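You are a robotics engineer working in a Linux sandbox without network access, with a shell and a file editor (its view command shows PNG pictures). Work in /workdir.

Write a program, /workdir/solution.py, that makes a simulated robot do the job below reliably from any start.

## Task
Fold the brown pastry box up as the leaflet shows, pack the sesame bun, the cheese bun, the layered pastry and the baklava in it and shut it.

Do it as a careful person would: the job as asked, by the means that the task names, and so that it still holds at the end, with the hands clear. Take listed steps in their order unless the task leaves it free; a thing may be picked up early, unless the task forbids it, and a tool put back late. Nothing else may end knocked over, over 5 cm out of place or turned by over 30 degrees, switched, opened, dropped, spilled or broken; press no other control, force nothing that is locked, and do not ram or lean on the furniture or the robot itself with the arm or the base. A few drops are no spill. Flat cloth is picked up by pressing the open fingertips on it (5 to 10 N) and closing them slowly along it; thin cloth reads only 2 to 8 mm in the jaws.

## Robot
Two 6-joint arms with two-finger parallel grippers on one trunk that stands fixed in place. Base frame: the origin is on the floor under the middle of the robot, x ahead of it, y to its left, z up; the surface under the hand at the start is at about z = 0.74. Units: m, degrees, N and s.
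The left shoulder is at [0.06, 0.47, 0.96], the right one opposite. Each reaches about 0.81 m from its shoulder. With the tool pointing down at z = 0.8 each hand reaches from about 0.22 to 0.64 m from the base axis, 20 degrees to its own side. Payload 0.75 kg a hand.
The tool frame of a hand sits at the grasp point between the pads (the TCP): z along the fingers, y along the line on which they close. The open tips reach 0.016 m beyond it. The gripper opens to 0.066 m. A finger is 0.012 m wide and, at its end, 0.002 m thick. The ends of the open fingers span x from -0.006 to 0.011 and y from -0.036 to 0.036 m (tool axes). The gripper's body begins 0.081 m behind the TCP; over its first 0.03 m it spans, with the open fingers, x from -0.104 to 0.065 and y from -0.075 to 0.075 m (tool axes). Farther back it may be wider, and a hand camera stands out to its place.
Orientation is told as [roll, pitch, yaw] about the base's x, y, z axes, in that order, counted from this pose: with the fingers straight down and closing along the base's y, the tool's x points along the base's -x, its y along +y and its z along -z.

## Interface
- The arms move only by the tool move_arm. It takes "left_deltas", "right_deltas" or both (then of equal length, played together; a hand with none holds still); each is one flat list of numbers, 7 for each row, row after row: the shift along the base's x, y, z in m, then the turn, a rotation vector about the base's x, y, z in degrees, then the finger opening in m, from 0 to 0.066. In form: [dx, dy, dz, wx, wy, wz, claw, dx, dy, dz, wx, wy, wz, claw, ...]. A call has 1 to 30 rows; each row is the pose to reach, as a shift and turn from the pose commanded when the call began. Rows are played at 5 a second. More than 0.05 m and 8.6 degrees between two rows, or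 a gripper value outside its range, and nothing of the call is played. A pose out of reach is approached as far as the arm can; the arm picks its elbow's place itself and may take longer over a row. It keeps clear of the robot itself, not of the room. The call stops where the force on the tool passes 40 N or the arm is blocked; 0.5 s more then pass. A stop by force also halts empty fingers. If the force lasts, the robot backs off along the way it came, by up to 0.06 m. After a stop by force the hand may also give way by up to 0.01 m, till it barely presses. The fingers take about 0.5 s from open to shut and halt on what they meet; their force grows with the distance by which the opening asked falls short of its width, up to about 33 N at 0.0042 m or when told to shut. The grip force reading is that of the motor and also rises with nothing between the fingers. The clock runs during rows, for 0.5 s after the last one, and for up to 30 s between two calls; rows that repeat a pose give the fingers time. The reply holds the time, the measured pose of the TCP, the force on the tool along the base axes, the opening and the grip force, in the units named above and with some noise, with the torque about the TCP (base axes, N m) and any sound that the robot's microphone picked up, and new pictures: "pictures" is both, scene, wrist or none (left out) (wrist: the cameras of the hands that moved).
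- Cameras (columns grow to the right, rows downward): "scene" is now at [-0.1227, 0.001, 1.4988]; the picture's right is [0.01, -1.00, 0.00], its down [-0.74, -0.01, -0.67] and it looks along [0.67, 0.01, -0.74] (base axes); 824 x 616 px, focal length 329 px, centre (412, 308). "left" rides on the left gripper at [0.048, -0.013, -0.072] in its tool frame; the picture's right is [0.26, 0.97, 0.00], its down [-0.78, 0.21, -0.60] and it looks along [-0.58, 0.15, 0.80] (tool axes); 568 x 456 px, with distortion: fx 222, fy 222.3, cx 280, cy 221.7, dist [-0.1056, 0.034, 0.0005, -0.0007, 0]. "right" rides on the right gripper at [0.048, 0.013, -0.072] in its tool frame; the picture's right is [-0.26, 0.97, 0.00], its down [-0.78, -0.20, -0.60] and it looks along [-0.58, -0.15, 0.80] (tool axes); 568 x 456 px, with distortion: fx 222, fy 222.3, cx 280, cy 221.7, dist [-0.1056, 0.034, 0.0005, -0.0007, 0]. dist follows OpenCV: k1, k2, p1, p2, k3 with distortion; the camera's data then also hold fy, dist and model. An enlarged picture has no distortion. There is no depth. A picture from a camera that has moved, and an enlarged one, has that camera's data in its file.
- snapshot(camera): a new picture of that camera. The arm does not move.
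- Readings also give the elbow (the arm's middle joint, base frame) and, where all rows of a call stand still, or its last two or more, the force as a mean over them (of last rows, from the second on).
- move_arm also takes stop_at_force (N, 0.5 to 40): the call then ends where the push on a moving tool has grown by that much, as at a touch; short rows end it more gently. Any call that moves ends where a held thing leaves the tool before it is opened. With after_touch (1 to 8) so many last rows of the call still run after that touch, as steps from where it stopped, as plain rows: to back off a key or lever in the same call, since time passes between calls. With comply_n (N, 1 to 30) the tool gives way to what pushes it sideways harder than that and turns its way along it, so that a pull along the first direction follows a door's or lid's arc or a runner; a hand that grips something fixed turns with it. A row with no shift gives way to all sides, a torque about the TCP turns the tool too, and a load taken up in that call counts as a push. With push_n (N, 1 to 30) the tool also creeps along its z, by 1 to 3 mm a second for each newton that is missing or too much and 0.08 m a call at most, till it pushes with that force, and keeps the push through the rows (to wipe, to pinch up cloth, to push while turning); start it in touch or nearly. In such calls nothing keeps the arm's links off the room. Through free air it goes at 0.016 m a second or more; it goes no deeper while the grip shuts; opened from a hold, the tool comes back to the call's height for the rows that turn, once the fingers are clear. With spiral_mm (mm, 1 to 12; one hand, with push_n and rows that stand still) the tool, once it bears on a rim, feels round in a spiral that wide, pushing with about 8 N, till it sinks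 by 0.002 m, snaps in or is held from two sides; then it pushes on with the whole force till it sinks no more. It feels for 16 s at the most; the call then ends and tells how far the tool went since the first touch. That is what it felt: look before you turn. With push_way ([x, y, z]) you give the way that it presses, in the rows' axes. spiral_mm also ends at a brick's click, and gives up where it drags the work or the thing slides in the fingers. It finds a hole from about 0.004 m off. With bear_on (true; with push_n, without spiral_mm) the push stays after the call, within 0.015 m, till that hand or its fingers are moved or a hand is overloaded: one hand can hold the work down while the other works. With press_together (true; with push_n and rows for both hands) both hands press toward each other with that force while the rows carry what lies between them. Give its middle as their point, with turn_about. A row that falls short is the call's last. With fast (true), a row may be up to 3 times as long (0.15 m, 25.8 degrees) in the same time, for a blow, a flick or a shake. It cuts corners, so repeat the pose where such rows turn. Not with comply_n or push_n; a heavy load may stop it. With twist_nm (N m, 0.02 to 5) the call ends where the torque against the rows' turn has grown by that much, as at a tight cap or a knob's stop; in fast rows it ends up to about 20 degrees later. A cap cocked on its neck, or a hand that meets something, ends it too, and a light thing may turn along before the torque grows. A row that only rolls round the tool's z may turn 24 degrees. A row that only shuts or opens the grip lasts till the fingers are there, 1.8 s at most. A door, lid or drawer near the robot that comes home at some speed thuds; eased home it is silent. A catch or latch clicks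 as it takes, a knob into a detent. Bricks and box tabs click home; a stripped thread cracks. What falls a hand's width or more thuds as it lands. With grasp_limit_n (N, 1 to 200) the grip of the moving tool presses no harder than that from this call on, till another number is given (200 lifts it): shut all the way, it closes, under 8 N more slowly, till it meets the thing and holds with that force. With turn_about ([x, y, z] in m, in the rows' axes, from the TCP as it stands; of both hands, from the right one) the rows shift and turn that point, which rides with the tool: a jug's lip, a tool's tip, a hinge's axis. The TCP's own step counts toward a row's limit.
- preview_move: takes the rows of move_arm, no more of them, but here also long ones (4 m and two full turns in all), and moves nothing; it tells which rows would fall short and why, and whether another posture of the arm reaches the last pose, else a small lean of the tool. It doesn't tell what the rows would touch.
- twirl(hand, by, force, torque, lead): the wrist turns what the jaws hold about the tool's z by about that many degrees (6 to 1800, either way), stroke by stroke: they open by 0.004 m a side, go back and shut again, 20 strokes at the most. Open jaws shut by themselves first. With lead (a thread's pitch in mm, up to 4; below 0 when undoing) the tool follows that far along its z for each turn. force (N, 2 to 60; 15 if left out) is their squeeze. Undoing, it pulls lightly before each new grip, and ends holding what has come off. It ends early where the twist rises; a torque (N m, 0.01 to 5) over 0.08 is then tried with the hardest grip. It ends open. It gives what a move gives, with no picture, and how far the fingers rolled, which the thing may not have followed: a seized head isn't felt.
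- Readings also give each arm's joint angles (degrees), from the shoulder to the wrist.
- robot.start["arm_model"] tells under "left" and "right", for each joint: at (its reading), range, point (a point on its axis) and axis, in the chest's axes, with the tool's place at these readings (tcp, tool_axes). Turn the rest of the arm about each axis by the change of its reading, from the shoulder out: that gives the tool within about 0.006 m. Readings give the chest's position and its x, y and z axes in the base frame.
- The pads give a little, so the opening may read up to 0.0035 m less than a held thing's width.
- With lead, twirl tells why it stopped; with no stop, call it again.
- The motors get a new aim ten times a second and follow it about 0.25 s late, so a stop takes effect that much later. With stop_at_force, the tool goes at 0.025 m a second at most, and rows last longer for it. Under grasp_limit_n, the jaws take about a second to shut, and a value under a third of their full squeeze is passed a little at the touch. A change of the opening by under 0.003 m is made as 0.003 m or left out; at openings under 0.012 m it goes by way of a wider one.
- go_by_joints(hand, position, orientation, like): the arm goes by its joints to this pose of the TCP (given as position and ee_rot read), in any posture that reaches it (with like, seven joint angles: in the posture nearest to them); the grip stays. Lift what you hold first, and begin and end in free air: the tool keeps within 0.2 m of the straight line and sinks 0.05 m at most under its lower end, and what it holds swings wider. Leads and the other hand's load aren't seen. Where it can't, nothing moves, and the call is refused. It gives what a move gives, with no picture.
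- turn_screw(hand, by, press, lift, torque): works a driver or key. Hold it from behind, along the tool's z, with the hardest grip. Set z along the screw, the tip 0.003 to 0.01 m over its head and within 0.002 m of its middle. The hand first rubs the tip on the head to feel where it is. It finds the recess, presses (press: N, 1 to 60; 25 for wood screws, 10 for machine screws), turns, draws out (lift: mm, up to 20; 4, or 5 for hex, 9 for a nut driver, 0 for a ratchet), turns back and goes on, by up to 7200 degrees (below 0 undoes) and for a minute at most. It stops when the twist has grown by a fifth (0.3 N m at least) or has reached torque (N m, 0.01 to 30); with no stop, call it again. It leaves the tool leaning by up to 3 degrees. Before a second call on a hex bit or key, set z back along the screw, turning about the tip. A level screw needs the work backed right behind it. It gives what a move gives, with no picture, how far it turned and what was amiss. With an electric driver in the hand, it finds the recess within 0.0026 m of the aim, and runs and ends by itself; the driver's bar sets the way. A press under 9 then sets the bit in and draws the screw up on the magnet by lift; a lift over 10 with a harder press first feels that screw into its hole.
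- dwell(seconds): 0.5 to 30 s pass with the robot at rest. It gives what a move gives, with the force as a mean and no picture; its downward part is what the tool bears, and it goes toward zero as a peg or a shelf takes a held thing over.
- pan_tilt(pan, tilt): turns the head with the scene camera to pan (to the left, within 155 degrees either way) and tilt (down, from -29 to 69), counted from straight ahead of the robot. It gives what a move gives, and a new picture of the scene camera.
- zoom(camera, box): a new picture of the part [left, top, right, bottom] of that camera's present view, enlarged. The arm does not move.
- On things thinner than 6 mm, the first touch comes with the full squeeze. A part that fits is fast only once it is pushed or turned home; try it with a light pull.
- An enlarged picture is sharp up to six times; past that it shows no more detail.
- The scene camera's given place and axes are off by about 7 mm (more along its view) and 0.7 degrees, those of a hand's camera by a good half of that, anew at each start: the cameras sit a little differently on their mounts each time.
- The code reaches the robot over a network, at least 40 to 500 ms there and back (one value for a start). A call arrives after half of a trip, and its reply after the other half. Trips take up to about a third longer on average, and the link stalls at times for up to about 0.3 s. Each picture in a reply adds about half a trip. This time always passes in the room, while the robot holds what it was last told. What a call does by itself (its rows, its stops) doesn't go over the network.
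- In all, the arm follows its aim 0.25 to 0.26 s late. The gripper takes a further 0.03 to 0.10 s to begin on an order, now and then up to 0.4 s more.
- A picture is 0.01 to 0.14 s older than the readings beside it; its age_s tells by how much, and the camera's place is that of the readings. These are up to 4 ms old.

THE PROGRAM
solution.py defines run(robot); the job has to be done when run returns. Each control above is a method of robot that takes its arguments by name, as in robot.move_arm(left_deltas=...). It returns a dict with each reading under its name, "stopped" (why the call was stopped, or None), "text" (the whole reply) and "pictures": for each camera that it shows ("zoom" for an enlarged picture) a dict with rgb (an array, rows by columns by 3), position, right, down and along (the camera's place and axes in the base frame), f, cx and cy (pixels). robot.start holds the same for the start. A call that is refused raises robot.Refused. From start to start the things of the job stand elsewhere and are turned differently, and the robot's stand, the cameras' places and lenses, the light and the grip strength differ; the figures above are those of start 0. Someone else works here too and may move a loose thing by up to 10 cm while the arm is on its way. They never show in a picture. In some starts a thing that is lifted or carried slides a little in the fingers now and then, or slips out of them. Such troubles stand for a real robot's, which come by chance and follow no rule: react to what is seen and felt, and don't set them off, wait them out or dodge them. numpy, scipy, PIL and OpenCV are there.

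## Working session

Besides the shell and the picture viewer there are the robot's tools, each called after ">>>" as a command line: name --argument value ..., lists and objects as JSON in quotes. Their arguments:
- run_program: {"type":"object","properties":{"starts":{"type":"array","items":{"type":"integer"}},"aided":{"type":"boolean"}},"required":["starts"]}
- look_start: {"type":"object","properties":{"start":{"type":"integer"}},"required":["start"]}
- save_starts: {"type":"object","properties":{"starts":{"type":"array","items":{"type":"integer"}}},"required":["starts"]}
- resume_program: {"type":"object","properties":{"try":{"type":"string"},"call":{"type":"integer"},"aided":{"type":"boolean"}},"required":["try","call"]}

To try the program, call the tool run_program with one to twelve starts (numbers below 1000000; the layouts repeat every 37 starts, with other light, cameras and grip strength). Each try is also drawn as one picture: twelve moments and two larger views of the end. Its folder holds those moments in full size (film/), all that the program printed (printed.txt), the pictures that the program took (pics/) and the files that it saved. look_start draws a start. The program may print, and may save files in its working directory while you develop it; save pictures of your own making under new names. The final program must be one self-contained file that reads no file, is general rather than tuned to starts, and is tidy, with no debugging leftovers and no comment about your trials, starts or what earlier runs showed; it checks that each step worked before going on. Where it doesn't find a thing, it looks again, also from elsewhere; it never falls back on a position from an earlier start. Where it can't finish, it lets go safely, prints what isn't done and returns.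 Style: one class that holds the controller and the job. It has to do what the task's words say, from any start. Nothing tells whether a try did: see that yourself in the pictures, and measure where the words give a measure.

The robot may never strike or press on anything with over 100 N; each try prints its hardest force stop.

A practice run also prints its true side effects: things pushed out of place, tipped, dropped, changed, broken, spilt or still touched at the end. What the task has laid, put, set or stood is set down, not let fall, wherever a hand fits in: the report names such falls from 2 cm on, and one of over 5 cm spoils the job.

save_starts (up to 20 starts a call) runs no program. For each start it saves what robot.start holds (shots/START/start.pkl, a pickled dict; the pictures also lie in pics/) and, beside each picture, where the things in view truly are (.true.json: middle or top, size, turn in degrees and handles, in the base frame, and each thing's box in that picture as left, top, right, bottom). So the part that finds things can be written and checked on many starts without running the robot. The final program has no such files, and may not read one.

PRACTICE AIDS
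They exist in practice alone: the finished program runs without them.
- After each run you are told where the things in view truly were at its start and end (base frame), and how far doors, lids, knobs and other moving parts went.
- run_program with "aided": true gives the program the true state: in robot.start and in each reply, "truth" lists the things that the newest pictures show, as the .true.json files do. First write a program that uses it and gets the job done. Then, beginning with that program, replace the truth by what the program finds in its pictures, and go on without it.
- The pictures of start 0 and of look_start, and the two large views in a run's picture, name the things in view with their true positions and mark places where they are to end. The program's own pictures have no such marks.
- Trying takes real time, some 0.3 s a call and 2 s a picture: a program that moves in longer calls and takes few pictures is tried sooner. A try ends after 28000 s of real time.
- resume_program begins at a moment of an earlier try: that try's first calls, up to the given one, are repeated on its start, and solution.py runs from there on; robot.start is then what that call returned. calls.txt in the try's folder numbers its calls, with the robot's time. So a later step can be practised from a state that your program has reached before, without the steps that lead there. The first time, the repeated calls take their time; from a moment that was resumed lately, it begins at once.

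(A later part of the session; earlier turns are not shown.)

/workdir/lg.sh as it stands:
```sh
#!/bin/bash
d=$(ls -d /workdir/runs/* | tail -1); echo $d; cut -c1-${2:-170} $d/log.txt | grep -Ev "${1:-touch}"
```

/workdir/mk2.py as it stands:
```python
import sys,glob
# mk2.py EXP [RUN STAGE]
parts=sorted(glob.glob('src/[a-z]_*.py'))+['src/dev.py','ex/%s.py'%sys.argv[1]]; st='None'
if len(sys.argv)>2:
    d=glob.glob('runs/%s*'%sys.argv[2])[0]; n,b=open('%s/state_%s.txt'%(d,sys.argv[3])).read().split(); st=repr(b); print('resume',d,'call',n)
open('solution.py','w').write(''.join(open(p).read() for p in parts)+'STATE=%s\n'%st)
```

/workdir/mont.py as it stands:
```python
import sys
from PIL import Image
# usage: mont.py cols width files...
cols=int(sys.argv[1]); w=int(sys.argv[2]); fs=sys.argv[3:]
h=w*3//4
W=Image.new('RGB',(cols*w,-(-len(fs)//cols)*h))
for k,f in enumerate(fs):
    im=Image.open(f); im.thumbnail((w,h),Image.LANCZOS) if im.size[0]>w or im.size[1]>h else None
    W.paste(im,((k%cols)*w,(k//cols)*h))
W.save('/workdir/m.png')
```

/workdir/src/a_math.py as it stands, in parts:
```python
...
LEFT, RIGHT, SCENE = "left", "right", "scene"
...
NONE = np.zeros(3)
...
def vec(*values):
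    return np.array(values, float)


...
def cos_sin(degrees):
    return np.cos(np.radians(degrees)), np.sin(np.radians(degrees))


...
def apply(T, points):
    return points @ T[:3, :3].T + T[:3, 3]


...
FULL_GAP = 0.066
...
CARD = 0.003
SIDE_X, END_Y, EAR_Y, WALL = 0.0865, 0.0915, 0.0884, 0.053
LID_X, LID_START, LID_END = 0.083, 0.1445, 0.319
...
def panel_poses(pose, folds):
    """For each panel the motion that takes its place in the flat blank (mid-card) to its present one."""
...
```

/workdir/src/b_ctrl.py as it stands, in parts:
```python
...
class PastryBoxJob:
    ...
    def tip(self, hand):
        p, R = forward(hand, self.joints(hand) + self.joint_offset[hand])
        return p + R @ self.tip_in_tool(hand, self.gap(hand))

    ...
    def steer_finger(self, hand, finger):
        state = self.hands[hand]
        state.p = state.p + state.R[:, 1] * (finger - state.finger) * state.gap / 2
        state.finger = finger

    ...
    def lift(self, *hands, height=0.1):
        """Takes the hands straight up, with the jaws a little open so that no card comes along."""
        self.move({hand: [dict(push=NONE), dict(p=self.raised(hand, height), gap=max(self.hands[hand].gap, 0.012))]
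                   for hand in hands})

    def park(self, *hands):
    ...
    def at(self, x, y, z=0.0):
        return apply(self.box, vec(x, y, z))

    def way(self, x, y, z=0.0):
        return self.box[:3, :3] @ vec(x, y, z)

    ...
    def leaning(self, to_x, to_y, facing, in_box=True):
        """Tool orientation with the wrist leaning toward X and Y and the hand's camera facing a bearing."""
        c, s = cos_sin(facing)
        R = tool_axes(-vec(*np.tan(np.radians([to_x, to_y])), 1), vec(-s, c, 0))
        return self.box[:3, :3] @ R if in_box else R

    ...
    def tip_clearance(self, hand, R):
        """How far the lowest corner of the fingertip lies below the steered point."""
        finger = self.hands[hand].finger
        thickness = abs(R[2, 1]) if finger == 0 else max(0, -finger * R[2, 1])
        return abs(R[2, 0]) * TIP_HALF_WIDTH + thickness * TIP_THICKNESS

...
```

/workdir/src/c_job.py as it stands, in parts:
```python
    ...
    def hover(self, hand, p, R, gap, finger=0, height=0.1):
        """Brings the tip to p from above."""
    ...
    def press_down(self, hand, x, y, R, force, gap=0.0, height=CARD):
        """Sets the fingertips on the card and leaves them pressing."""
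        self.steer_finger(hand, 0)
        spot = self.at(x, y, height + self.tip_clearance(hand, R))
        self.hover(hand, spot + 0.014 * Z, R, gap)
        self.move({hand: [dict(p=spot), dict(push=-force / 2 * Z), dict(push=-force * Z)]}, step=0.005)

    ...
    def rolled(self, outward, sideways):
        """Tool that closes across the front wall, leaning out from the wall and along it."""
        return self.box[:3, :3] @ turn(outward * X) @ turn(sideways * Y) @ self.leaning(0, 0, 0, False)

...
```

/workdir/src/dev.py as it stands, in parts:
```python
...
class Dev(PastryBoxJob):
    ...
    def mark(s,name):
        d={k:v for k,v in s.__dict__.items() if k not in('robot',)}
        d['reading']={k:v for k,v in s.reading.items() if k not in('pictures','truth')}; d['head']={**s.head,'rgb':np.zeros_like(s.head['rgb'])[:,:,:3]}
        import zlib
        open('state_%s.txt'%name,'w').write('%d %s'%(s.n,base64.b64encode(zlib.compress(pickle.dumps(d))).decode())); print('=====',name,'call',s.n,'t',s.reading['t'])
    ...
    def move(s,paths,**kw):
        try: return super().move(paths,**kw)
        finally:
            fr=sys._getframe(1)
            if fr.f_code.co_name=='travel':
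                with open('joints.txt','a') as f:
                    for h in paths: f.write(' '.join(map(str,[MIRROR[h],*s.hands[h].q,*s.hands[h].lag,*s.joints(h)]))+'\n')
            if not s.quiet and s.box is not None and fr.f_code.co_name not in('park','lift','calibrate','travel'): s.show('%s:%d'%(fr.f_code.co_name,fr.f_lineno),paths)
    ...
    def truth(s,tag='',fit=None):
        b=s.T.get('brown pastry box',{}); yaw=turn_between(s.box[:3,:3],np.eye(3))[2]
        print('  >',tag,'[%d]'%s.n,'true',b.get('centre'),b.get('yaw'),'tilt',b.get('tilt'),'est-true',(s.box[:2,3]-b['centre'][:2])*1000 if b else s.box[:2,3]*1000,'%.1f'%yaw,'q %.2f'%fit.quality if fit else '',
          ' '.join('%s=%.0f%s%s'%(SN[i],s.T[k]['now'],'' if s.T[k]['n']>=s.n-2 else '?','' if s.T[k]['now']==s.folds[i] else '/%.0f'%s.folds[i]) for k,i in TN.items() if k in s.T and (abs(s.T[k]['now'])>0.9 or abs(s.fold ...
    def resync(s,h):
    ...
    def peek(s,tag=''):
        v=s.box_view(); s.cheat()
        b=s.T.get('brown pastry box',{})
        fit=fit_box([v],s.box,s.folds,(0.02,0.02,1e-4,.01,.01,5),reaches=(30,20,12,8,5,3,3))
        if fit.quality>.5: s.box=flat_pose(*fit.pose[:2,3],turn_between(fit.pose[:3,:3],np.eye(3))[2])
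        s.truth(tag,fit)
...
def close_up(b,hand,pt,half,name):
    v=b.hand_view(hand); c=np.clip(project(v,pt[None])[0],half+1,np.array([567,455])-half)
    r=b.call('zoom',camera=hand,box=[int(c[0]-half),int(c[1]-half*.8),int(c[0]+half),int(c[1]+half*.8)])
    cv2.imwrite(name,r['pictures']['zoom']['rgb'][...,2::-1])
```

```bash
cd /workdir && ./lg.sh '^shot' 190 | sed 's/est-true.* q / q /'; d=$(ls -d runs/* | tail -1); python3 mont.py 2 700 $d/pics/*left.png $d/cu*.png
```

```text
/workdir/runs/049_start7
[219] hover:747 l B [ -1.3 -38.1   9.4] err [-1.3  1.9 -2.6] F [0.2 0.3 1.4] g 0.0 q [ 50  36  97   6  40 -46]
4.45 times; it has an f, cx and cy of its own
```

View /workdir/m.png

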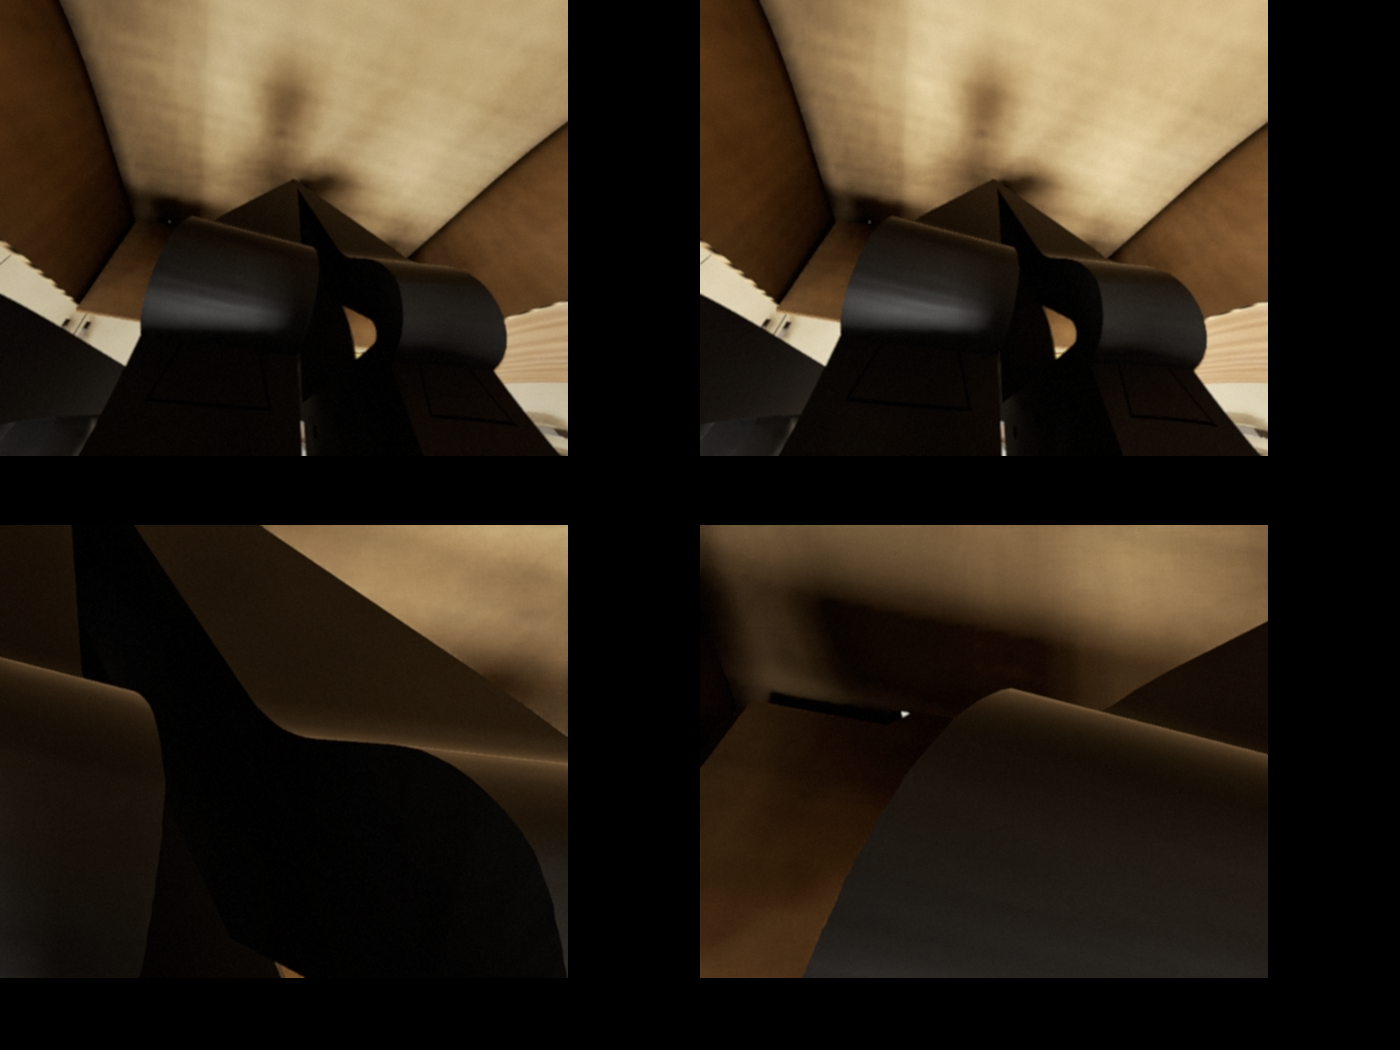

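```bash
cd /workdir && sed -i "s/cv2.imwrite(name,r\['pictures'\]\['zoom'\]\['rgb'\]\[...,2::-1\])/cv2.imwrite(name,(255*(r['pictures']['zoom']['rgb'][::-1,::-1,2::-1]\/255)**.5).astype(np.uint8))/" src/dev.py && cat > ex/d2.py <<'EOF'
def experiment(b):
    b.quiet=False
    b.hover(LEFT,b.at(0.0,-0.07,0.012),b.leaning(0,32,-90),0.066)
    close_up(b,LEFT,b.at(0.055,-0.085,0.005),48,'cu1.png')
    close_up(b,LEFT,b.at(-0.055,-0.085,0.005),48,'cu2.png')
    close_up(b,LEFT,b.at(0.0,-0.085,0.005),100,'cu3.png')
    b.lift(LEFT); b.park(LEFT)
EOF
python3 mk2.py d2 046 back
```

```text
resume runs/046_start7 call 217
```

>>> resume_program --try "runs/046_start7" --call 217 --aided true

```text
start 7: the program ran to its end; ended at 482 s after 10 calls; force stops 0; side effects: none; picture: runs/050_start7/film.png
truly, at the start (base frame, m): brown pastry box middle [0.502, 0.209, 0.741], turned 5.0 degrees; sesame bun middle [0.556, -0.139, 0.759], turned 137.0 degrees; brown pastry box inside top [0.502, 0.211, 0.743], turned 5.0 degrees; cheese bun middle [0.425, -0.159, 0.759], turned 137.0 degrees; layered pastry middle [0.496, -0.083, 0.757], turned 137.0 degrees; baklava middle [0.484, -0.215, 0.756], turned 137.0 degrees; brown pastry box left front ear middle [0.401, 0.082, 0.741], turned to -0.0 degrees (shut 90.0, open 0.0); brown pastry box left side middle [0.39, 0.199, 0.741], turned to 0.0 degrees (shut 90.0, open 0.0); brown pastry box front wall middle [0.514, 0.092, 0.741], turned to -0.0 degrees (shut 90.0, open 0.0); brown pastry box wall top middle [0.517, 0.062, 0.741], turned to -0.0 degrees (shut 90.0, open 0.0); brown pastry box inner wall middle [0.519, 0.033, 0.741], turned to -0.0 degrees (shut 90.0, open 0.0); brown pastry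 box left back ear middle [0.379, 0.316, 0.741], turned to 0.0 degrees (shut 90.0, open 0.0); pastry pan middle [0.49, -0.149, 0.744], turned 137.0 degrees; brown pastry box back wall middle [0.491, 0.327, 0.741], turned to -0.0 degrees (shut 90.0, open 0.0); brown pastry box right front ear middle [0.626, 0.103, 0.741], turned to -0.0 degrees (shut 90.0, open 0.0); brown pastry box right side middle [0.615, 0.22, 0.741], turned to 0.0 degrees (shut 90.0, open 0.0)
truly, at the end (base frame, m): brown pastry box middle [0.355, 0.142, 0.741], turned 0.0 degrees; sesame bun middle [0.556, -0.139, 0.759], turned 137.0 degrees; brown pastry box inside top [0.355, 0.143, 0.743], turned 0.0 degrees; cheese bun middle [0.425, -0.159, 0.759], turned 137.0 degrees; layered pastry middle [0.496, -0.083, 0.757], turned 137.0 degrees; baklava middle [0.484, -0.215, 0.756], turned 137.0 degrees; brown pastry box lid flap middle [0.353, 0.481, 0.742], turned to -0.0 degrees (shut 90.0, open 0.0); brown pastry box lid middle [0.354, 0.373, 0.742], turned to 0.0 degrees (shut 90.0, open 0.0); brown pastry box left lid wing middle [0.251, 0.375, 0.742], turned to 0.0 degrees (shut 90.0, open 0.0); brown pastry box right lid wing middle [0.456, 0.377, 0.742], turned to 0.1 degrees (shut 90.0, open 0.0); brown pastry box left back ear middle [0.298, 0.23, 0.768], turned to 88.8 degrees (shut 90.0, open 0.0); brown pastry box back wall middle [0.354, 0.26, 0.741], turned to -0.0 degrees (shut 90.0, open 0.0); brown pastry box right back ear middle [0.412, 0.231, 0.768], turned to 87.8 degrees (shut 90.0, open 0.0); brown pastry box left side middle [0.269, 0.141, 0.768], turned to 90.4 degrees (shut 90.0, open 0.0); brown pastry box right side middle [0.442, 0.142, 0.768], turned to 90.0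 degrees (shut 90.0, open 0.0); pastry pan middle [0.49, -0.149, 0.744], turned 137.0 degrees
truly, parts that move: brown pastry box left front ear turns from 90 (shut) to 0 (open) degrees: -0 at the start, -0 to 89.6 on the way, 89.6 at the end; brown pastry box left side turns from 90 (shut) to 0 (open) degrees: 0 at the start, 0 to 90.4 on the way, 90.4 at the end; brown pastry box front wall turns from 90 (shut) to 0 (open) degrees: -0 at the start, -0 to 89.8 on the way, 89.8 at the end; brown pastry box wall top turns from 90 (shut) to 0 (open) degrees: -0 at the start, -0 to 69.7 on the way, 69.7 at the end; brown pastry box inner wall turns from 90 (shut) to 0 (open) degrees: -0 at the start, -0 to 108.4 on the way, 108.4 at the end; brown pastry box left back ear turns from 90 (shut) to 0 (open) degrees: 0 at the start, 0 to 88.8 on the way, 88.8 at the end; brown pastry box back wall turns from 90 (shut) to 0 (open) degrees: -0 at the start, -0 to -0 on the way, -0 at the end; brown pastry box right front ear turns from 90 (shut) to 0 (open) degrees: -0 at the start, -0 to -0 on the way, -0 at the end
```

```bash
cd /workdir && ./lg.sh '^shot' 190 | sed 's/est-true.* q / q /'; d=$(ls -d runs/* | tail -1); python3 mont.py 2 600 $(ls $d/pics/*left.png | head -1) $d/cu*.png
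```

```text
/workdir/runs/050_start7
[219] hover:747 l B [ -2.3 -68.7   8.9] err [-2.3  1.3 -3.1] F [-1.1  1.5  2. ] g 66.0 q [ 46  36 106  54  28 -93]
```

View /workdir/m.png

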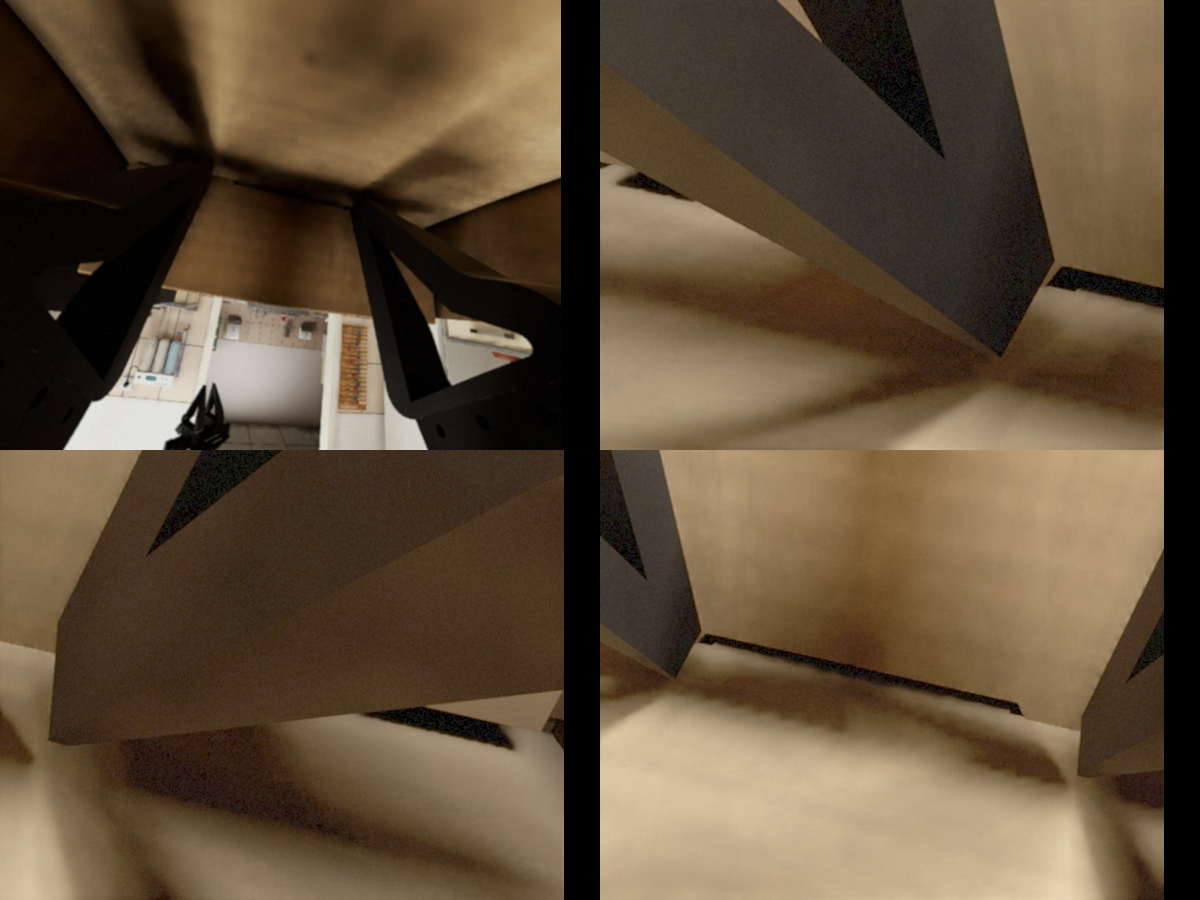

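```bash
cd /workdir && sed -i "s/'%s=%.0f%s%s'%(SN\[i\]/'%s=%.*f%s%s'%(SN[i],int(i in (1,2,3))/" src/dev.py && cat > ex/d3.py <<'EOF'
def experiment(b):
    b.quiet=False
    b.press_down(RIGHT,0,-0.0855,b.leaning(0,-25,-90),12,0.05,height=0.058); b.peek('held')
    b.hover(LEFT,b.at(0.0,-0.07,0.014),b.leaning(0,30,-90),0.02)
    b.move({LEFT:dict(p=b.at(0,-0.0775,0.014))},step=0.005)
    for f in (4,8,12,16):
        b.move({LEFT:dict(push=b.way(0,-f)),RIGHT:dict(push=b.way(0,f*.7,-12-f/2))},hold=3); b.peek(str(f))
    b.move({LEFT:dict(push=NONE,p=b.at(0,-0.07,0.014)),RIGHT:dict(push=-10*Z)},hold=2); b.peek()
    b.lift(LEFT,RIGHT); b.park(LEFT,RIGHT); b.peek('home'); b.mark('back')
EOF
python3 mk2.py d3 046 back
```

```text
resume runs/046_start7 call 217
```

>>> resume_program --try "runs/046_start7" --call 217 --aided true

```text
start 7: the program ran to its end; ended at 482 s after 6 calls; force stops 0; side effects: pastry box roll is still touched; picture: runs/051_start7/film.png
truly, at the start (base frame, m): brown pastry box middle [0.502, 0.209, 0.741], turned 5.0 degrees; sesame bun middle [0.556, -0.139, 0.759], turned 137.0 degrees; brown pastry box inside top [0.502, 0.211, 0.743], turned 5.0 degrees; cheese bun middle [0.425, -0.159, 0.759], turned 137.0 degrees; layered pastry middle [0.496, -0.083, 0.757], turned 137.0 degrees; baklava middle [0.484, -0.215, 0.756], turned 137.0 degrees; brown pastry box left front ear middle [0.401, 0.082, 0.741], turned to -0.0 degrees (shut 90.0, open 0.0); brown pastry box left side middle [0.39, 0.199, 0.741], turned to 0.0 degrees (shut 90.0, open 0.0); brown pastry box front wall middle [0.514, 0.092, 0.741], turned to -0.0 degrees (shut 90.0, open 0.0); brown pastry box wall top middle [0.517,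 0.062, 0.741], turned to -0.0 degrees (shut 90.0, open 0.0); brown pastry box inner wall middle [0.519, 0.033, 0.741], turned to -0.0 degrees (shut 90.0, open 0.0); brown pastry box left back ear middle [0.379, 0.316, 0.741], turned to 0.0 degrees (shut 90.0, open 0.0); pastry pan middle [0.49, -0.149, 0.744], turned 137.0 degrees; brown pastry box back wall middle [0.491, 0.327, 0.741], turned to -0.0 degrees (shut 90.0, open 0.0); brown pastry box right front ear middle [0.626, 0.103, 0.741], turned to -0.0 degrees (shut 90.0, open 0.0); brown pastry box right side middle [0.615, 0.22, 0.741], turned to 0.0 degrees (shut 90.0, open 0.0)
truly, at the end (base frame, m): brown pastry box middle [0.355, 0.142, 0.741], turned 0.0 degrees; brown pastry box inside top [0.355, 0.143, 0.743], turned 0.0 degrees; cheese bun middle [0.425, -0.159, 0.759], turned 137.0 degrees; layered pastry middle [0.496, -0.083, 0.757], turned 137.0 degrees; baklava middle [0.484, -0.215, 0.756], turned 137.0 degrees; brown pastry box wall top middle [0.356, 0.053, 0.796], turned to 70.0 degrees (shut 90.0, open 0.0); brown pastry box inner wall middle [0.356, 0.057, 0.771], turned to 107.9 degrees (shut 90.0, open 0.0); brown pastry box front wall middle [0.356, 0.05, 0.768], turned to 89.8 degrees (shut 90.0, open 0.0); brown pastry box left front ear middle [0.299, 0.053, 0.768], turned to 89.6 degrees (shut 90.0, open 0.0); brown pastry box left side middle [0.269, 0.141, 0.768], turned to 90.4 degrees (shut 90.0, open 0.0); brown pastry box right side middle [0.442, 0.142, 0.768], turned to 90.0 degrees (shut 90.0, open 0.0); brown pastry box left back ear middle [0.298, 0.23, 0.768], turned to 88.8 degrees (shut 90.0, open 0.0); brown pastry box right back ear middle [0.412, 0.232, 0.768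], turned to 87.8 degrees (shut 90.0, open 0.0); brown pastry box back wall middle [0.354, 0.26, 0.741], turned to -0.0 degrees (shut 90.0, open 0.0); pastry pan middle [0.49, -0.149, 0.744], turned 137.0 degrees; brown pastry box lid middle [0.354, 0.373, 0.742], turned to 0.0 degrees (shut 90.0, open 0.0)
truly, parts that move: brown pastry box left front ear turns from 90 (shut) to 0 (open) degrees: -0 at the start, -0 to 89.6 on the way, 89.6 at the end; brown pastry box left side turns from 90 (shut) to 0 (open) degrees: 0 at the start, 0 to 90.4 on the way, 90.4 at the end; brown pastry box front wall turns from 90 (shut) to 0 (open) degrees: -0 at the start, -0 to 89.8 on the way, 89.8 at the end; brown pastry box wall top turns from 90 (shut) to 0 (open) degrees: -0 at the start, -0 to 70 on the way, 70 at the end; brown pastry box inner wall turns from 90 (shut) to 0 (open) degrees: -0 at the start, -0 to 108.4 on the way, 107.9 at the end; brown pastry box left back ear turns from 90 (shut) to 0 (open) degrees: 0 at the start, 0 to 88.8 on the way, 88.8 at the end; brown pastry box back wall turns from 90 (shut) to 0 (open) degrees: -0 at the start, -0 to -0 on the way, -0 at the end; brown pastry box right front ear turns from 90 (shut) to 0 (open) degrees: -0 at the start, -0 to -0 on the way, -0 at the end
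```

```bash
cd /workdir && ./lg.sh '^shot' 190 | sed 's/est-true.* q / q /'
```

```text
/workdir/runs/051_start7
[219] hover:747 r B [  0.  -87.   70.8] err [ 0.  -1.5 -3.3] F [1.2 0.9 1.6] g 50.6 q [ 57  44  73  17  42 134]
[220] press_down:755 r B [ -0.3 -85.4  60.8] err [-0.3  0.1  0.7] F [-0.9 -2.1 17.7] g 50.6 q [ 57  45  73  17  41 134]
  > held [221] true [0.355, 0.142, 0.741] 0.0 tilt 0  q 0.83 fw=89.8 top=69.9 in=108.2 S+=90 S-=90 E+f=90? E+b=88 E-f=90 E-b=89
STOPPED None ['left hand out of reach, approached as far as the arm can: row 2 (row 2: the arm would meet the other arm; short by 0.02 m and 0.0 degrees)']
[223] hover:747 l B [ -0.4 -69.3  61.3] err [0. 0. 0.] F [0.6 0.2 1.5] g 20.0 q [ 46  29 104  38  33 -76]
Traceback (most recent call last):
  File "solution.py", line 1004, in run
    try: experiment(b)
         ~~~~~~~~~~^^^
  File "solution.py", line 1013, in experiment
    b.hover(LEFT,b.at(0.0,-0.07,0.014),b.leaning(0,30,-90),0.02)
    ~~~~~~~^^^^^^^^^^^^^^^^^^^^^^^^^^^^^^^^^^^^^^^^^^^^^^^^^^^^^
  File "solution.py", line 747, in hover
    self.move({hand: dict(p=p)}, hold=1)
    ~~~~~~~~~^^^^^^^^^^^^^^^^^^^^^^^^^^^
  File "solution.py", line 965, in move
    try: return super().move(paths,**kw)
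                ~~~~~~~~~~~~^^^^^^^^^^^^
  File "solution.py", line 494, in move
    reply = self.play([dict(zip(rows, poses)) for poses in zip(*(poses for poses, _ in planned.values()))], **options)
  File "solution.py", line 530, in play
    raise Setback(f"the arm was stopped: {reply['stopped'] or 'out of reach'}")
<run_path>.Setback: the arm was stopped: out of reach
```

```bash
cd /workdir && cat > ex/d3.py <<'EOF'
def experiment(b):
    b.quiet=False
    b.press_down(LEFT,0,0.02,b.leaning(0,22,90),16,0.04)
    b.hover(RIGHT,b.at(0.0,-0.076,0.024),b.rolled(0,0),0.03,1)
    for f in (5,10,15):
        b.move({RIGHT:[dict(p=b.at(0,-0.0825,0.024)),dict(push=b.way(0,-f))]},step=0.005,hold=2); b.peek('push %d'%f)
        b.move({RIGHT:dict(p=b.at(0,-0.0825,0.012),push=b.way(0,-f,-f))},step=0.003,hold=2); b.peek('down %d'%f)
        b.move({RIGHT:[dict(push=NONE,p=b.at(0,-0.076,0.012)),dict(p=b.at(0,-0.076,0.024))]},step=0.005,hold=1); b.peek('off')
        if b.folds[TOP]>80: break
    b.lift(LEFT,RIGHT); b.park(LEFT,RIGHT); b.peek('home'); b.mark('back')
EOF
python3 mk2.py d3 046 back
```

```text
resume runs/046_start7 call 217
```

>>> resume_program --try "runs/046_start7" --call 217 --aided true

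```text
start 7: the program ran to its end; ended at 473 s after 3 calls; force stops 0; side effects: pastry box is still touched; picture: runs/052_start7/film.png
truly, at the start (base frame, m): brown pastry box middle [0.502, 0.209, 0.741], turned 5.0 degrees; sesame bun middle [0.556, -0.139, 0.759], turned 137.0 degrees; brown pastry box inside top [0.502, 0.211, 0.743], turned 5.0 degrees; cheese bun middle [0.425, -0.159, 0.759], turned 137.0 degrees; layered pastry middle [0.496, -0.083, 0.757], turned 137.0 degrees; baklava middle [0.484, -0.215, 0.756], turned 137.0 degrees; brown pastry box left front ear middle [0.401, 0.082, 0.741], turned to -0.0 degrees (shut 90.0, open 0.0); brown pastry box left side middle [0.39, 0.199, 0.741], turned to 0.0 degrees (shut 90.0, open 0.0); brown pastry box front wall middle [0.514, 0.092, 0.741], turned to -0.0 degrees (shut 90.0, open 0.0); brown pastry box wall top middle [0.517, 0.062, 0.741], turned to -0.0 degrees (shut 90.0, open 0.0); brown pastry box inner wall middle [0.519, 0.033, 0.741], turned to -0.0 degrees (shut 90.0, open 0.0); brown pastry box left back ear middle [0.379, 0.316, 0.741], turned to 0.0 degrees (shut 90.0, open 0.0); pastry pan middle [0.49, -0.149, 0.744], turned 137.0 degrees; brown pastry box back wall middle [0.491, 0.327, 0.741], turned to -0.0 degrees (shut 90.0, open 0.0); brown pastry box right front ear middle [0.626, 0.103, 0.741], turned to -0.0 degrees (shut 90.0, open 0.0); brown pastry box right side middle [0.615, 0.22, 0.741], turned to 0.0 degrees (shut 90.0, open 0.0)
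truly, at the end (base frame, m): brown pastry box middle [0.356, 0.141, 0.741], turned 0.0 degrees; sesame bun middle [0.556, -0.139, 0.759], turned 137.0 degrees; brown pastry box inside top [0.356, 0.143, 0.743], turned 0.0 degrees; cheese bun middle [0.425, -0.159, 0.759], turned 137.0 degrees; layered pastry middle [0.496, -0.083, 0.757], turned 137.0 degrees; baklava middle [0.484, -0.215, 0.756], turned 137.0 degrees; brown pastry box left back ear middle [0.298, 0.229, 0.768], turned to 88.8 degrees (shut 90.0, open 0.0); brown pastry box left side middle [0.269, 0.14, 0.768], turned to 90.4 degrees (shut 90.0, open 0.0); brown pastry box right back ear middle [0.412, 0.231, 0.768], turned to 87.8 degrees (shut 90.0, open 0.0); brown pastry box back wall middle [0.355, 0.259, 0.741], turned to 0.0 degrees (shut 90.0, open 0.0); brown pastry box right side middle [0.442, 0.142, 0.768], turned to 90.0 degrees (shut 90.0, open 0.0); brown pastry box inner wall middle [0.356, 0.057, 0.771], turned to 108.4 degrees (shut 90.0, open 0.0); brown pastry box front wall middle [0.356, 0.049, 0.768], turned to 89.8 degrees (shut 90.0, open 0.0); brown pastry box wall top middle [0.356, 0.053, 0.796], turned to 69.7 degrees (shut 90.0, open 0.0); brown pastry box left front ear middle [0.299, 0.052, 0.768], turned to 89.6 degrees (shut 90.0, open 0.0); brown pastry box lid middle [0.354, 0.372, 0.742], turned to -0.0 degrees (shut 90.0, open 0.0)
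truly, parts that move: brown pastry box left front ear turns from 90 (shut) to 0 (open) degrees: -0 at the start, -0 to 89.6 on the way, 89.6 at the end; brown pastry box left side turns from 90 (shut) to 0 (open) degrees: 0 at the start, 0 to 90.4 on the way, 90.4 at the end; brown pastry box front wall turns from 90 (shut) to 0 (open) degrees: -0 at the start, -0 to 89.8 on the way, 89.8 at the end; brown pastry box wall top turns from 90 (shut) to 0 (open) degrees: -0 at the start, -0 to 69.7 on the way, 69.7 at the end; brown pastry box inner wall turns from 90 (shut) to 0 (open) degrees: -0 at the start, -0 to 108.4 on the way, 108.4 at the end; brown pastry box left back ear turns from 90 (shut) to 0 (open) degrees: 0 at the start, 0 to 88.8 on the way, 88.8 at the end; brown pastry box back wall turns from 90 (shut) to 0 (open) degrees: -0 at the start, -0 to -0 on the way, 0 at the end; brown pastry box right front ear turns from 90 (shut) to 0 (open) degrees: -0 at the start, -0 to -0 on the way, -0 at the end
```

```bash
cd /workdir && ./lg.sh '^shot' 150 | sed 's/est-true.* q / q /'
```

```text
/workdir/runs/052_start7
[219] hover:747 l B [-2.  22.1 15.3] err [-2.   2.1 -3.6] F [ 0.9 -0.4  2.4] g 40.3 q [ 39  28 115  33  29  98]
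[220] press_down:755 l B [-2.2 20.4  5.8] err [-2.2  0.4  0.9] F [-3.4  4.2 22.9] g 40.0 q [ 39  30 115  37  28  94]
Traceback (most recent call last):
  File "solution.py", line 1004, in run
    try: experiment(b)
         ~~~~~~~~~~^^^
  File "solution.py", line 1013, in experiment
    b.hover(RIGHT,b.at(0.0,-0.076,0.024),b.rolled(0,0),0.03,1)
    ~~~~~~~^^^^^^^^^^^^^^^^^^^^^^^^^^^^^^^^^^^^^^^^^^^^^^^^^^^
  File "solution.py", line 746, in hover
    self.travel({hand: dict(p=vec(p[0], p[1], max(p[2], TABLE + height)), R=R, gap=gap)})
    ~~~~~~~~~~~^^^^^^^^^^^^^^^^^^^^^^^^^^^^^^^^^^^^^^^^^^^^^^^^^^^^^^^^^^^^^^^^^^^^^^^^^^
  File "solution.py", line 549, in travel
    raise Setback(f"the {hand} hand cannot reach {np.round(goal['p'], 3)}")
<run_path>.Setback: the right hand cannot reach [0.4 0.1 0.8]
```

```bash
cd /workdir && cat > ex/d3.py <<'EOF'
def experiment(b):
    b.quiet=False
    b.hover(LEFT,b.at(0.0,-0.088,0.026),b.rolled(0,0),0.03,0)
    for lim in (5,10,20,33):
        b.move({LEFT:dict(gap=0)},hold=5,grasp_limit_n=lim); b.peek('grip %d'%lim)
        b.move({LEFT:dict(p=b.at(0,-0.088,0.014),push=b.way(0,0,-min(lim,15)))},step=0.003,hold=2); b.peek('down')
        b.move({LEFT:[dict(push=NONE),dict(gap=0.03),{},dict(p=b.at(0,-0.088,0.026))]},step=0.005,hold=1); b.peek('off')
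        if b.folds[TOP]>80: break
    b.lift(LEFT); b.park(LEFT); b.peek('home'); b.mark('back')
EOF
python3 mk2.py d3 046 back
```

```text
resume runs/046_start7 call 217
```

>>> resume_program --try "runs/046_start7" --call 217 --aided true

```text
start 7: the program ran to its end; ended at 486 s after 11 calls; force stops 0; side effects: none; picture: runs/053_start7/film.png
truly, at the start (base frame, m): brown pastry box middle [0.502, 0.209, 0.741], turned 5.0 degrees; sesame bun middle [0.556, -0.139, 0.759], turned 137.0 degrees; brown pastry box inside top [0.502, 0.211, 0.743], turned 5.0 degrees; cheese bun middle [0.425, -0.159, 0.759], turned 137.0 degrees; layered pastry middle [0.496, -0.083, 0.757], turned 137.0 degrees; baklava middle [0.484, -0.215, 0.756], turned 137.0 degrees; brown pastry box left front ear middle [0.401, 0.082, 0.741], turned to -0.0 degrees (shut 90.0, open 0.0); brown pastry box left side middle [0.39, 0.199, 0.741], turned to 0.0 degrees (shut 90.0, open 0.0); brown pastry box front wall middle [0.514, 0.092, 0.741], turned to -0.0 degrees (shut 90.0, open 0.0); brown pastry box wall top middle [0.517, 0.062, 0.741], turned to -0.0 degrees (shut 90.0, open 0.0); brown pastry box inner wall middle [0.519, 0.033, 0.741], turned to -0.0 degrees (shut 90.0, open 0.0); brown pastry box left back ear middle [0.379, 0.316, 0.741], turned to 0.0 degrees (shut 90.0, open 0.0); pastry pan middle [0.49, -0.149, 0.744], turned 137.0 degrees; brown pastry box back wall middle [0.491, 0.327, 0.741], turned to -0.0 degrees (shut 90.0, open 0.0); brown pastry box right front ear middle [0.626, 0.103, 0.741], turned to -0.0 degrees (shut 90.0, open 0.0); brown pastry box right side middle [0.615, 0.22, 0.741], turned to 0.0 degrees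 (shut 90.0, open 0.0)
truly, at the end (base frame, m): brown pastry box middle [0.357, 0.142, 0.742], turned 0.0 degrees; sesame bun middle [0.556, -0.139, 0.759], turned 137.0 degrees; brown pastry box inside top [0.357, 0.144, 0.743], turned 0.0 degrees; cheese bun middle [0.425, -0.159, 0.759], turned 137.0 degrees; layered pastry middle [0.496, -0.083, 0.757], turned 137.0 degrees; baklava middle [0.484, -0.215, 0.756], turned 137.0 degrees; brown pastry box lid flap middle [0.355, 0.482, 0.742], turned to -0.0 degrees (shut 90.0, open 0.0); brown pastry box lid middle [0.355, 0.373, 0.742], turned to 0.0 degrees (shut 90.0, open 0.0); brown pastry box left lid wing middle [0.253, 0.376, 0.742], turned to 0.0 degrees (shut 90.0, open 0.0); brown pastry box right lid wing middle [0.458, 0.377, 0.742], turned to 0.1 degrees (shut 90.0, open 0.0); brown pastry box left back ear middle [0.299, 0.23, 0.768], turned to 88.7 degrees (shut 90.0, open 0.0); brown pastry box back wall middle [0.356, 0.26, 0.741], turned to -0.0 degrees (shut 90.0, open 0.0); brown pastry box right back ear middle [0.413, 0.232, 0.768], turned to 87.7 degrees (shut 90.0, open 0.0); brown pastry box left side middle [0.27, 0.141, 0.768], turned to 90.4 degrees (shut 90.0, open 0.0); brown pastry box right side middle [0.443, 0.142, 0.768], turned to 90.0 degrees (shut 90.0, open 0.0); pastry pan middle [0.49, -0.149, 0.744], turned 137.0 degrees
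truly, parts that move: brown pastry box left front ear turns from 90 (shut) to 0 (open) degrees: -0 at the start, -0 to 89.6 on the way, 89.6 at the end; brown pastry box left side turns from 90 (shut) to 0 (open) degrees: 0 at the start, 0 to 90.4 on the way, 90.4 at the end; brown pastry box front wall turns from 90 (shut) to 0 (open) degrees: -0 at the start, -0 to 89.8 on the way, 89.6 at the end; brown pastry box wall top turns from 90 (shut) to 0 (open) degrees: -0 at the start, -0 to 80.5 on the way, 80.3 at the end; brown pastry box inner wall turns from 90 (shut) to 0 (open) degrees: -0 at the start, -0 to 108.5 on the way, 98.8 at the end; brown pastry box left back ear turns from 90 (shut) to 0 (open) degrees: 0 at the start, 0 to 88.8 on the way, 88.7 at the end; brown pastry box back wall turns from 90 (shut) to 0 (open) degrees: -0 at the start, -0 to -0 on the way, -0 at the end; brown pastry box right front ear turns from 90 (shut) to 0 (open) degrees: -0 at the start, -0 to -0 on the way, -0 at the end
```

```bash
cd /workdir && ./lg.sh '^shot' 150 | sed 's/est-true.* q / q /'
```

```text
/workdir/runs/053_start7
[219] hover:747 l B [ -1.1 -87.4  23.8] err [-1.1  0.6 -2.2] F [ 0.8 -0.6  2.1] g 30.4 q [56 45 76 -5 60 58]
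[220] experiment:1014 l B [ -4.1 -87.3  23.2] err [-4.1  0.7 -2.8] F [-0.6  0.2  2.4] g 9.9 q [56 45 76 -4 61 57]
  > grip 5 [221] true [0.356, 0.142, 0.741] 0.0 tilt 0  q 0.83 fw=89.8 top=69.6 in=108.5 S+=90 S-=90 E+f=90? E+b=88 E-f=90 E-
SOUND ['heard: click, click']
[222] experiment:1015 l B [ -3.6 -88.6  12.1] err [-3.6 -0.6 -1.9] F [-1.1  0.9  7. ] g 9.2 q [56 46 76 -4 59 57]
  > down [223] true [0.357, 0.142, 0.741] 0.0 tilt 0  q 0.85 fw=89.7 top=80.5 in=99.9 S+=90 S-=90 E+f=90? E+b=88 E-f=90 E-b=8
[224] experiment:1016 l B [ -1.7 -89.6  29.2] err [-1.7 -1.6  3.2] F [ 1.7 -3.1 -2.2] g 30.1 q [56 45 75 -4 61 57]
  > off [225] true [0.357, 0.142, 0.742] 0.0 tilt 0  q 0.83 fw=89.6 top=80.3 in=98.8 S+=90 S-=90 E+f=90? E+b=88 E-f=90 E-b=89
  > home [228] true [0.357, 0.142, 0.742] 0.0 tilt 0  q 0.72 fw=89.6 top=80.3 in=98.8 S+=90 S-=90 E+f=90? E+b=88 E-f=90 E-b=8
===== back call 228 t 485.1
```

```bash
cd /workdir && cat >> src/c_job.py <<'EOF'

    def hold_front_wall(self, force=16):
        self.press_down(RIGHT, 0, -0.087, self.leaning(0, -30, -90), force, 0.06, height=WALL + CARD)

    def behind_lid(self, rise, reach, lean):
        """A fingertip on the outer face of the lid, with the back wall as far up as it goes before the lid bends."""
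        folds = np.zeros(PANEL_COUNT)
        folds[BACK] = min(rise, np.interp(rise, (0, 20, 100), (0, 12, 90)))
        folds[LID] = rise - folds[BACK]
        T = panel_poses(self.box, folds)[LID]
        return dict(p=apply(T, vec(0, LID_START + reach, -CARD / 2)), R=self.leaning(0, lean, 0))

    def raise_lid(self, force=6):
        R, inward = self.leaning(0, 8, 0), self.way(0, -1)
        self.steer_finger(LEFT, 1)
        edge = self.at(0, 0.365, self.tip_clearance(LEFT, R))
        self.hover(LEFT, edge - inward * 0.01 + 0.014 * Z, R, FULL_GAP, 1, height=0.075)
        self.move({LEFT: [dict(p=edge - inward * 0.01), dict(push=-5 * Z), dict(p=edge), dict(push=inward * force / 2 - 5 * Z),
                          dict(push=inward * force - 4 * Z)]}, step=0.005)
        start, arc = self.tip(LEFT), []
        for rise, lean, push in ((0, 8, force), (1.5, 8, force), (4, 10, force), (8, 14, force), (13, 20, 5), (19, 26, 4), (25, 30, 3)):
            c, s = cos_sin(rise)
            arc.append(dict(p=start + 0.273 * ((1 - c) * inward + s * Z), R=self.leaning(0, lean, 0), push=push * (c * inward - s * Z)))
        self.move({LEFT: arc}, hold=1)
        self.peek('pried')
        path = [dict(self.behind_lid(*step), push=NONE) for step in ((35, 0.212, 30), (45, 0.2, 30), (58, 0.18, 25), (72, 0.16, 12))]
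        self.move({LEFT: path})
        self.peek('72')
        self.move({LEFT: [self.behind_lid(*step) for step in ((86, 0.155, 0), (100, 0.155, -12), (115, 0.155, -22), (130, 0.16, -30))]}, hold=12)
        self.peek('130')
        self.move({LEFT: [self.behind_lid(*step) for step in ((115, 0.155, -22), (100, 0.155, -12), (86, 0.155, 0), (72, 0.16, 12), (62, 0.165, 18))]})
        self.move({LEFT: dict(p=self.hands[LEFT].p - 0.085 * self.hands[LEFT].R[:, 2])})
        self.peek('free')
EOF
cat > ex/d4.py <<'EOF'
def experiment(b):
    b.quiet=False
    b.hold_front_wall(); b.peek('held')
    b.raise_lid()
    b.mark('wings')
EOF
python3 mk2.py d4 053 back
```

```text
resume runs/053_start7 call 228
```

>>> resume_program --try "runs/053_start7" --call 228 --aided true

```text
start 7: the program ran to its end; ended at 510 s after 12 calls; force stops 1, the hardest at 40 N; side effects: pastry box roll is still touched; picture: runs/054_start7/film.png
truly, at the start (base frame, m): brown pastry box middle [0.502, 0.209, 0.741], turned 5.0 degrees; sesame bun middle [0.556, -0.139, 0.759], turned 137.0 degrees; brown pastry box inside top [0.502, 0.211, 0.743], turned 5.0 degrees; cheese bun middle [0.425, -0.159, 0.759], turned 137.0 degrees; layered pastry middle [0.496, -0.083, 0.757], turned 137.0 degrees; baklava middle [0.484, -0.215, 0.756], turned 137.0 degrees; brown pastry box left front ear middle [0.401, 0.082, 0.741], turned to -0.0 degrees (shut 90.0, open 0.0); brown pastry box left side middle [0.39, 0.199, 0.741], turned to 0.0 degrees (shut 90.0, open 0.0); brown pastry box front wall middle [0.514, 0.092, 0.741], turned to -0.0 degrees (shut 90.0, open 0.0); brown pastry box wall top middle [0.517, 0.062, 0.741], turned to -0.0 degrees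 (shut 90.0, open 0.0); brown pastry box inner wall middle [0.519, 0.033, 0.741], turned to -0.0 degrees (shut 90.0, open 0.0); brown pastry box left back ear middle [0.379, 0.316, 0.741], turned to 0.0 degrees (shut 90.0, open 0.0); pastry pan middle [0.49, -0.149, 0.744], turned 137.0 degrees; brown pastry box back wall middle [0.491, 0.327, 0.741], turned to -0.0 degrees (shut 90.0, open 0.0); brown pastry box right front ear middle [0.626, 0.103, 0.741], turned to -0.0 degrees (shut 90.0, open 0.0); brown pastry box right side middle [0.615, 0.22, 0.741], turned to 0.0 degrees (shut 90.0, open 0.0)
truly, at the end (base frame, m): brown pastry box middle [0.357, 0.143, 0.741], turned 0.0 degrees; brown pastry box inside top [0.357, 0.144, 0.743], turned 0.0 degrees; cheese bun middle [0.425, -0.159, 0.759], turned 137.0 degrees; layered pastry middle [0.496, -0.083, 0.757], turned 137.0 degrees; baklava middle [0.484, -0.215, 0.756], turned 137.0 degrees; brown pastry box wall top middle [0.358, 0.054, 0.795], turned to 80.4 degrees (shut 90.0, open 0.0); brown pastry box front wall middle [0.358, 0.051, 0.768], turned to 89.6 degrees (shut 90.0, open 0.0); brown pastry box inner wall middle [0.358, 0.058, 0.769], turned to 98.7 degrees (shut 90.0, open 0.0); brown pastry box left front ear middle [0.301, 0.054, 0.768], turned to 89.6 degrees (shut 90.0, open 0.0); brown pastry box left side middle [0.271, 0.142, 0.768], turned to 90.4 degrees (shut 90.0, open 0.0); brown pastry box right side middle [0.444, 0.143, 0.768], turned to 90.0 degrees (shut 90.0, open 0.0); brown pastry box left back ear middle [0.3, 0.231, 0.768], turned to 88.7 degrees (shut 90.0, open 0.0); brown pastry box right back ear middle [0.414, 0.232, 0.768], turned to 87.7 degrees (shut 90.0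, open 0.0); brown pastry box back wall middle [0.356, 0.261, 0.742], turned to 0.0 degrees (shut 90.0, open 0.0); pastry pan middle [0.49, -0.149, 0.744], turned 137.0 degrees; brown pastry box lid middle [0.355, 0.374, 0.742], turned to -0.0 degrees (shut 90.0, open 0.0)
truly, parts that move: brown pastry box left front ear turns from 90 (shut) to 0 (open) degrees: -0 at the start, -0 to 90.1 on the way, 89.6 at the end; brown pastry box left side turns from 90 (shut) to 0 (open) degrees: 0 at the start, 0 to 90.4 on the way, 90.4 at the end; brown pastry box front wall turns from 90 (shut) to 0 (open) degrees: -0 at the start, -0 to 90.5 on the way, 89.6 at the end; brown pastry box wall top turns from 90 (shut) to 0 (open) degrees: -0 at the start, -0 to 80.5 on the way, 80.4 at the end; brown pastry box inner wall turns from 90 (shut) to 0 (open) degrees: -0 at the start, -0 to 108.5 on the way, 98.7 at the end; brown pastry box left back ear turns from 90 (shut) to 0 (open) degrees: 0 at the start, 0 to 88.8 on the way, 88.7 at the end; brown pastry box back wall turns from 90 (shut) to 0 (open) degrees: -0 at the start, -0 to -0 on the way, 0 at the end; brown pastry box right front ear turns from 90 (shut) to 0 (open) degrees: -0 at the start, -0 to -0 on the way, -0 at the end
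```

```bash
cd /workdir && ./lg.sh '^shot' 190 | sed 's/est-true.* q / q /'
```

```text
/workdir/runs/054_start7
[230] hover:747 r B [ -1.3 -87.4  67.6] err [-1.3 -0.4 -4.9] F [1.5 0.8 1.6] g 60.5 q [ 56  43  77  25  36 126]
[231] press_down:755 r B [ -0.9 -87.9  59.7] err [-0.9 -0.9  1.2] F [-1.1 -3.3 20.6] g 60.5 q [ 56  44  78  25  35 125]
  > held [232] true [0.357, 0.142, 0.742] 0.0 tilt 0  q 0.78 fw=90.2 top=80.3 in=98.8 S+=90 S-=90 E+f=90? E+b=88 E-f=90 E-b=89
[234] hover:747 l B [ -1.7 376.7  11. ] err [-1.7  1.7 -3.3] F [0.6 0.1 1.5] g 66.0 q [ -7  18 131  10  33 -18]
[235] raise_lid:952 l B [ -4.1 374.8   2.6] err [-4.1  9.8  2.3] F [-7.9 13.8 19.4] g 66.0 q [ -7  20 131  11  32 -16]
[236] raise_lid:958 l B [ -3.8 344.1 122. ] err [ 0.3 -5.1  4. ] F [ 0.7 -0.7 -1.9] g 66.0 q [-16   4 125  28  65 -33]
  > pried [237] true [0.357, 0.143, 0.741] 0.0 tilt 0  q 0.75 fw=90.5 top=80.3 in=98.8 S+=90 S-=90 E+f=90? E+b=88 E-f=90 E-b=89
[238] raise_lid:961 l B [ -4.1 164.8 203.5] err [-4.1 -1.8  3.1] F [-2.5  1.  -0.6] g 66.0 q [ 28  -1 111   7  66  25]
  > 72 [239] true [0.357, 0.143, 0.741] 0.0 tilt 0  q 0.77 fw=90.5 top=80.3 in=98.8 S+=90 S-=90 E+f=90? E+b=88 E-f=90 E-b=89
STOPPED stopped in row 10 (right hand): the force on the tool passed its limit at 40 N (the readings are from after the stop) (hand on the other arm); the commanded pose is now the measured 
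[240] raise_lid:963 l B [ -2.2  -1.7 188.6] err [0. 0. 0.] F [ 2.5 -4.4  3.7] g 66.0 q [ 59  44  52 -21 108  59]
Traceback (most recent call last):
  File "solution.py", line 1037, in run
    try: experiment(b)
         ~~~~~~~~~~^^^
  File "solution.py", line 1046, in experiment
    b.raise_lid()
    ~~~~~~~~~~~^^
  File "solution.py", line 963, in raise_lid
    self.move({LEFT: [self.behind_lid(*step) for step in ((86, 0.155, 0), (100, 0.155, -12), (115, 0.155, -22), (130, 0.16, -30))]}, hold=12)
    ~~~~~~~~~^^^^^^^^^^^^^^^^^^^^^^^^^^^^^^^^^^^^^^^^^^^^^^^^^^^^^^^^^^^^^^^^^^^^^^^^^^^^^^^^^^^^^^^^^^^^^^^^^^^^^^^^^^^^^^^^^^^^^^^^^^^^^^^^
  File "solution.py", line 998, in move
    try: return super().move(paths,**kw)
                ~~~~~~~~~~~~^^^^^^^^^^^^
  File "solution.py", line 494, in move
    reply = self.play([dict(zip(rows, poses)) for poses in zip(*(poses for poses, _ in planned.values()))], **options)
  File "solution.py", line 530, in play
    raise Setback(f"the arm was stopped: {reply['stopped'] or 'out of reach'}")
<run_path>.Setback: the arm was stopped: stopped in row 10 (right hand): the force on the tool passed its limit at 40 N (the readings are from after the stop) (hand on the other arm); the co
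```

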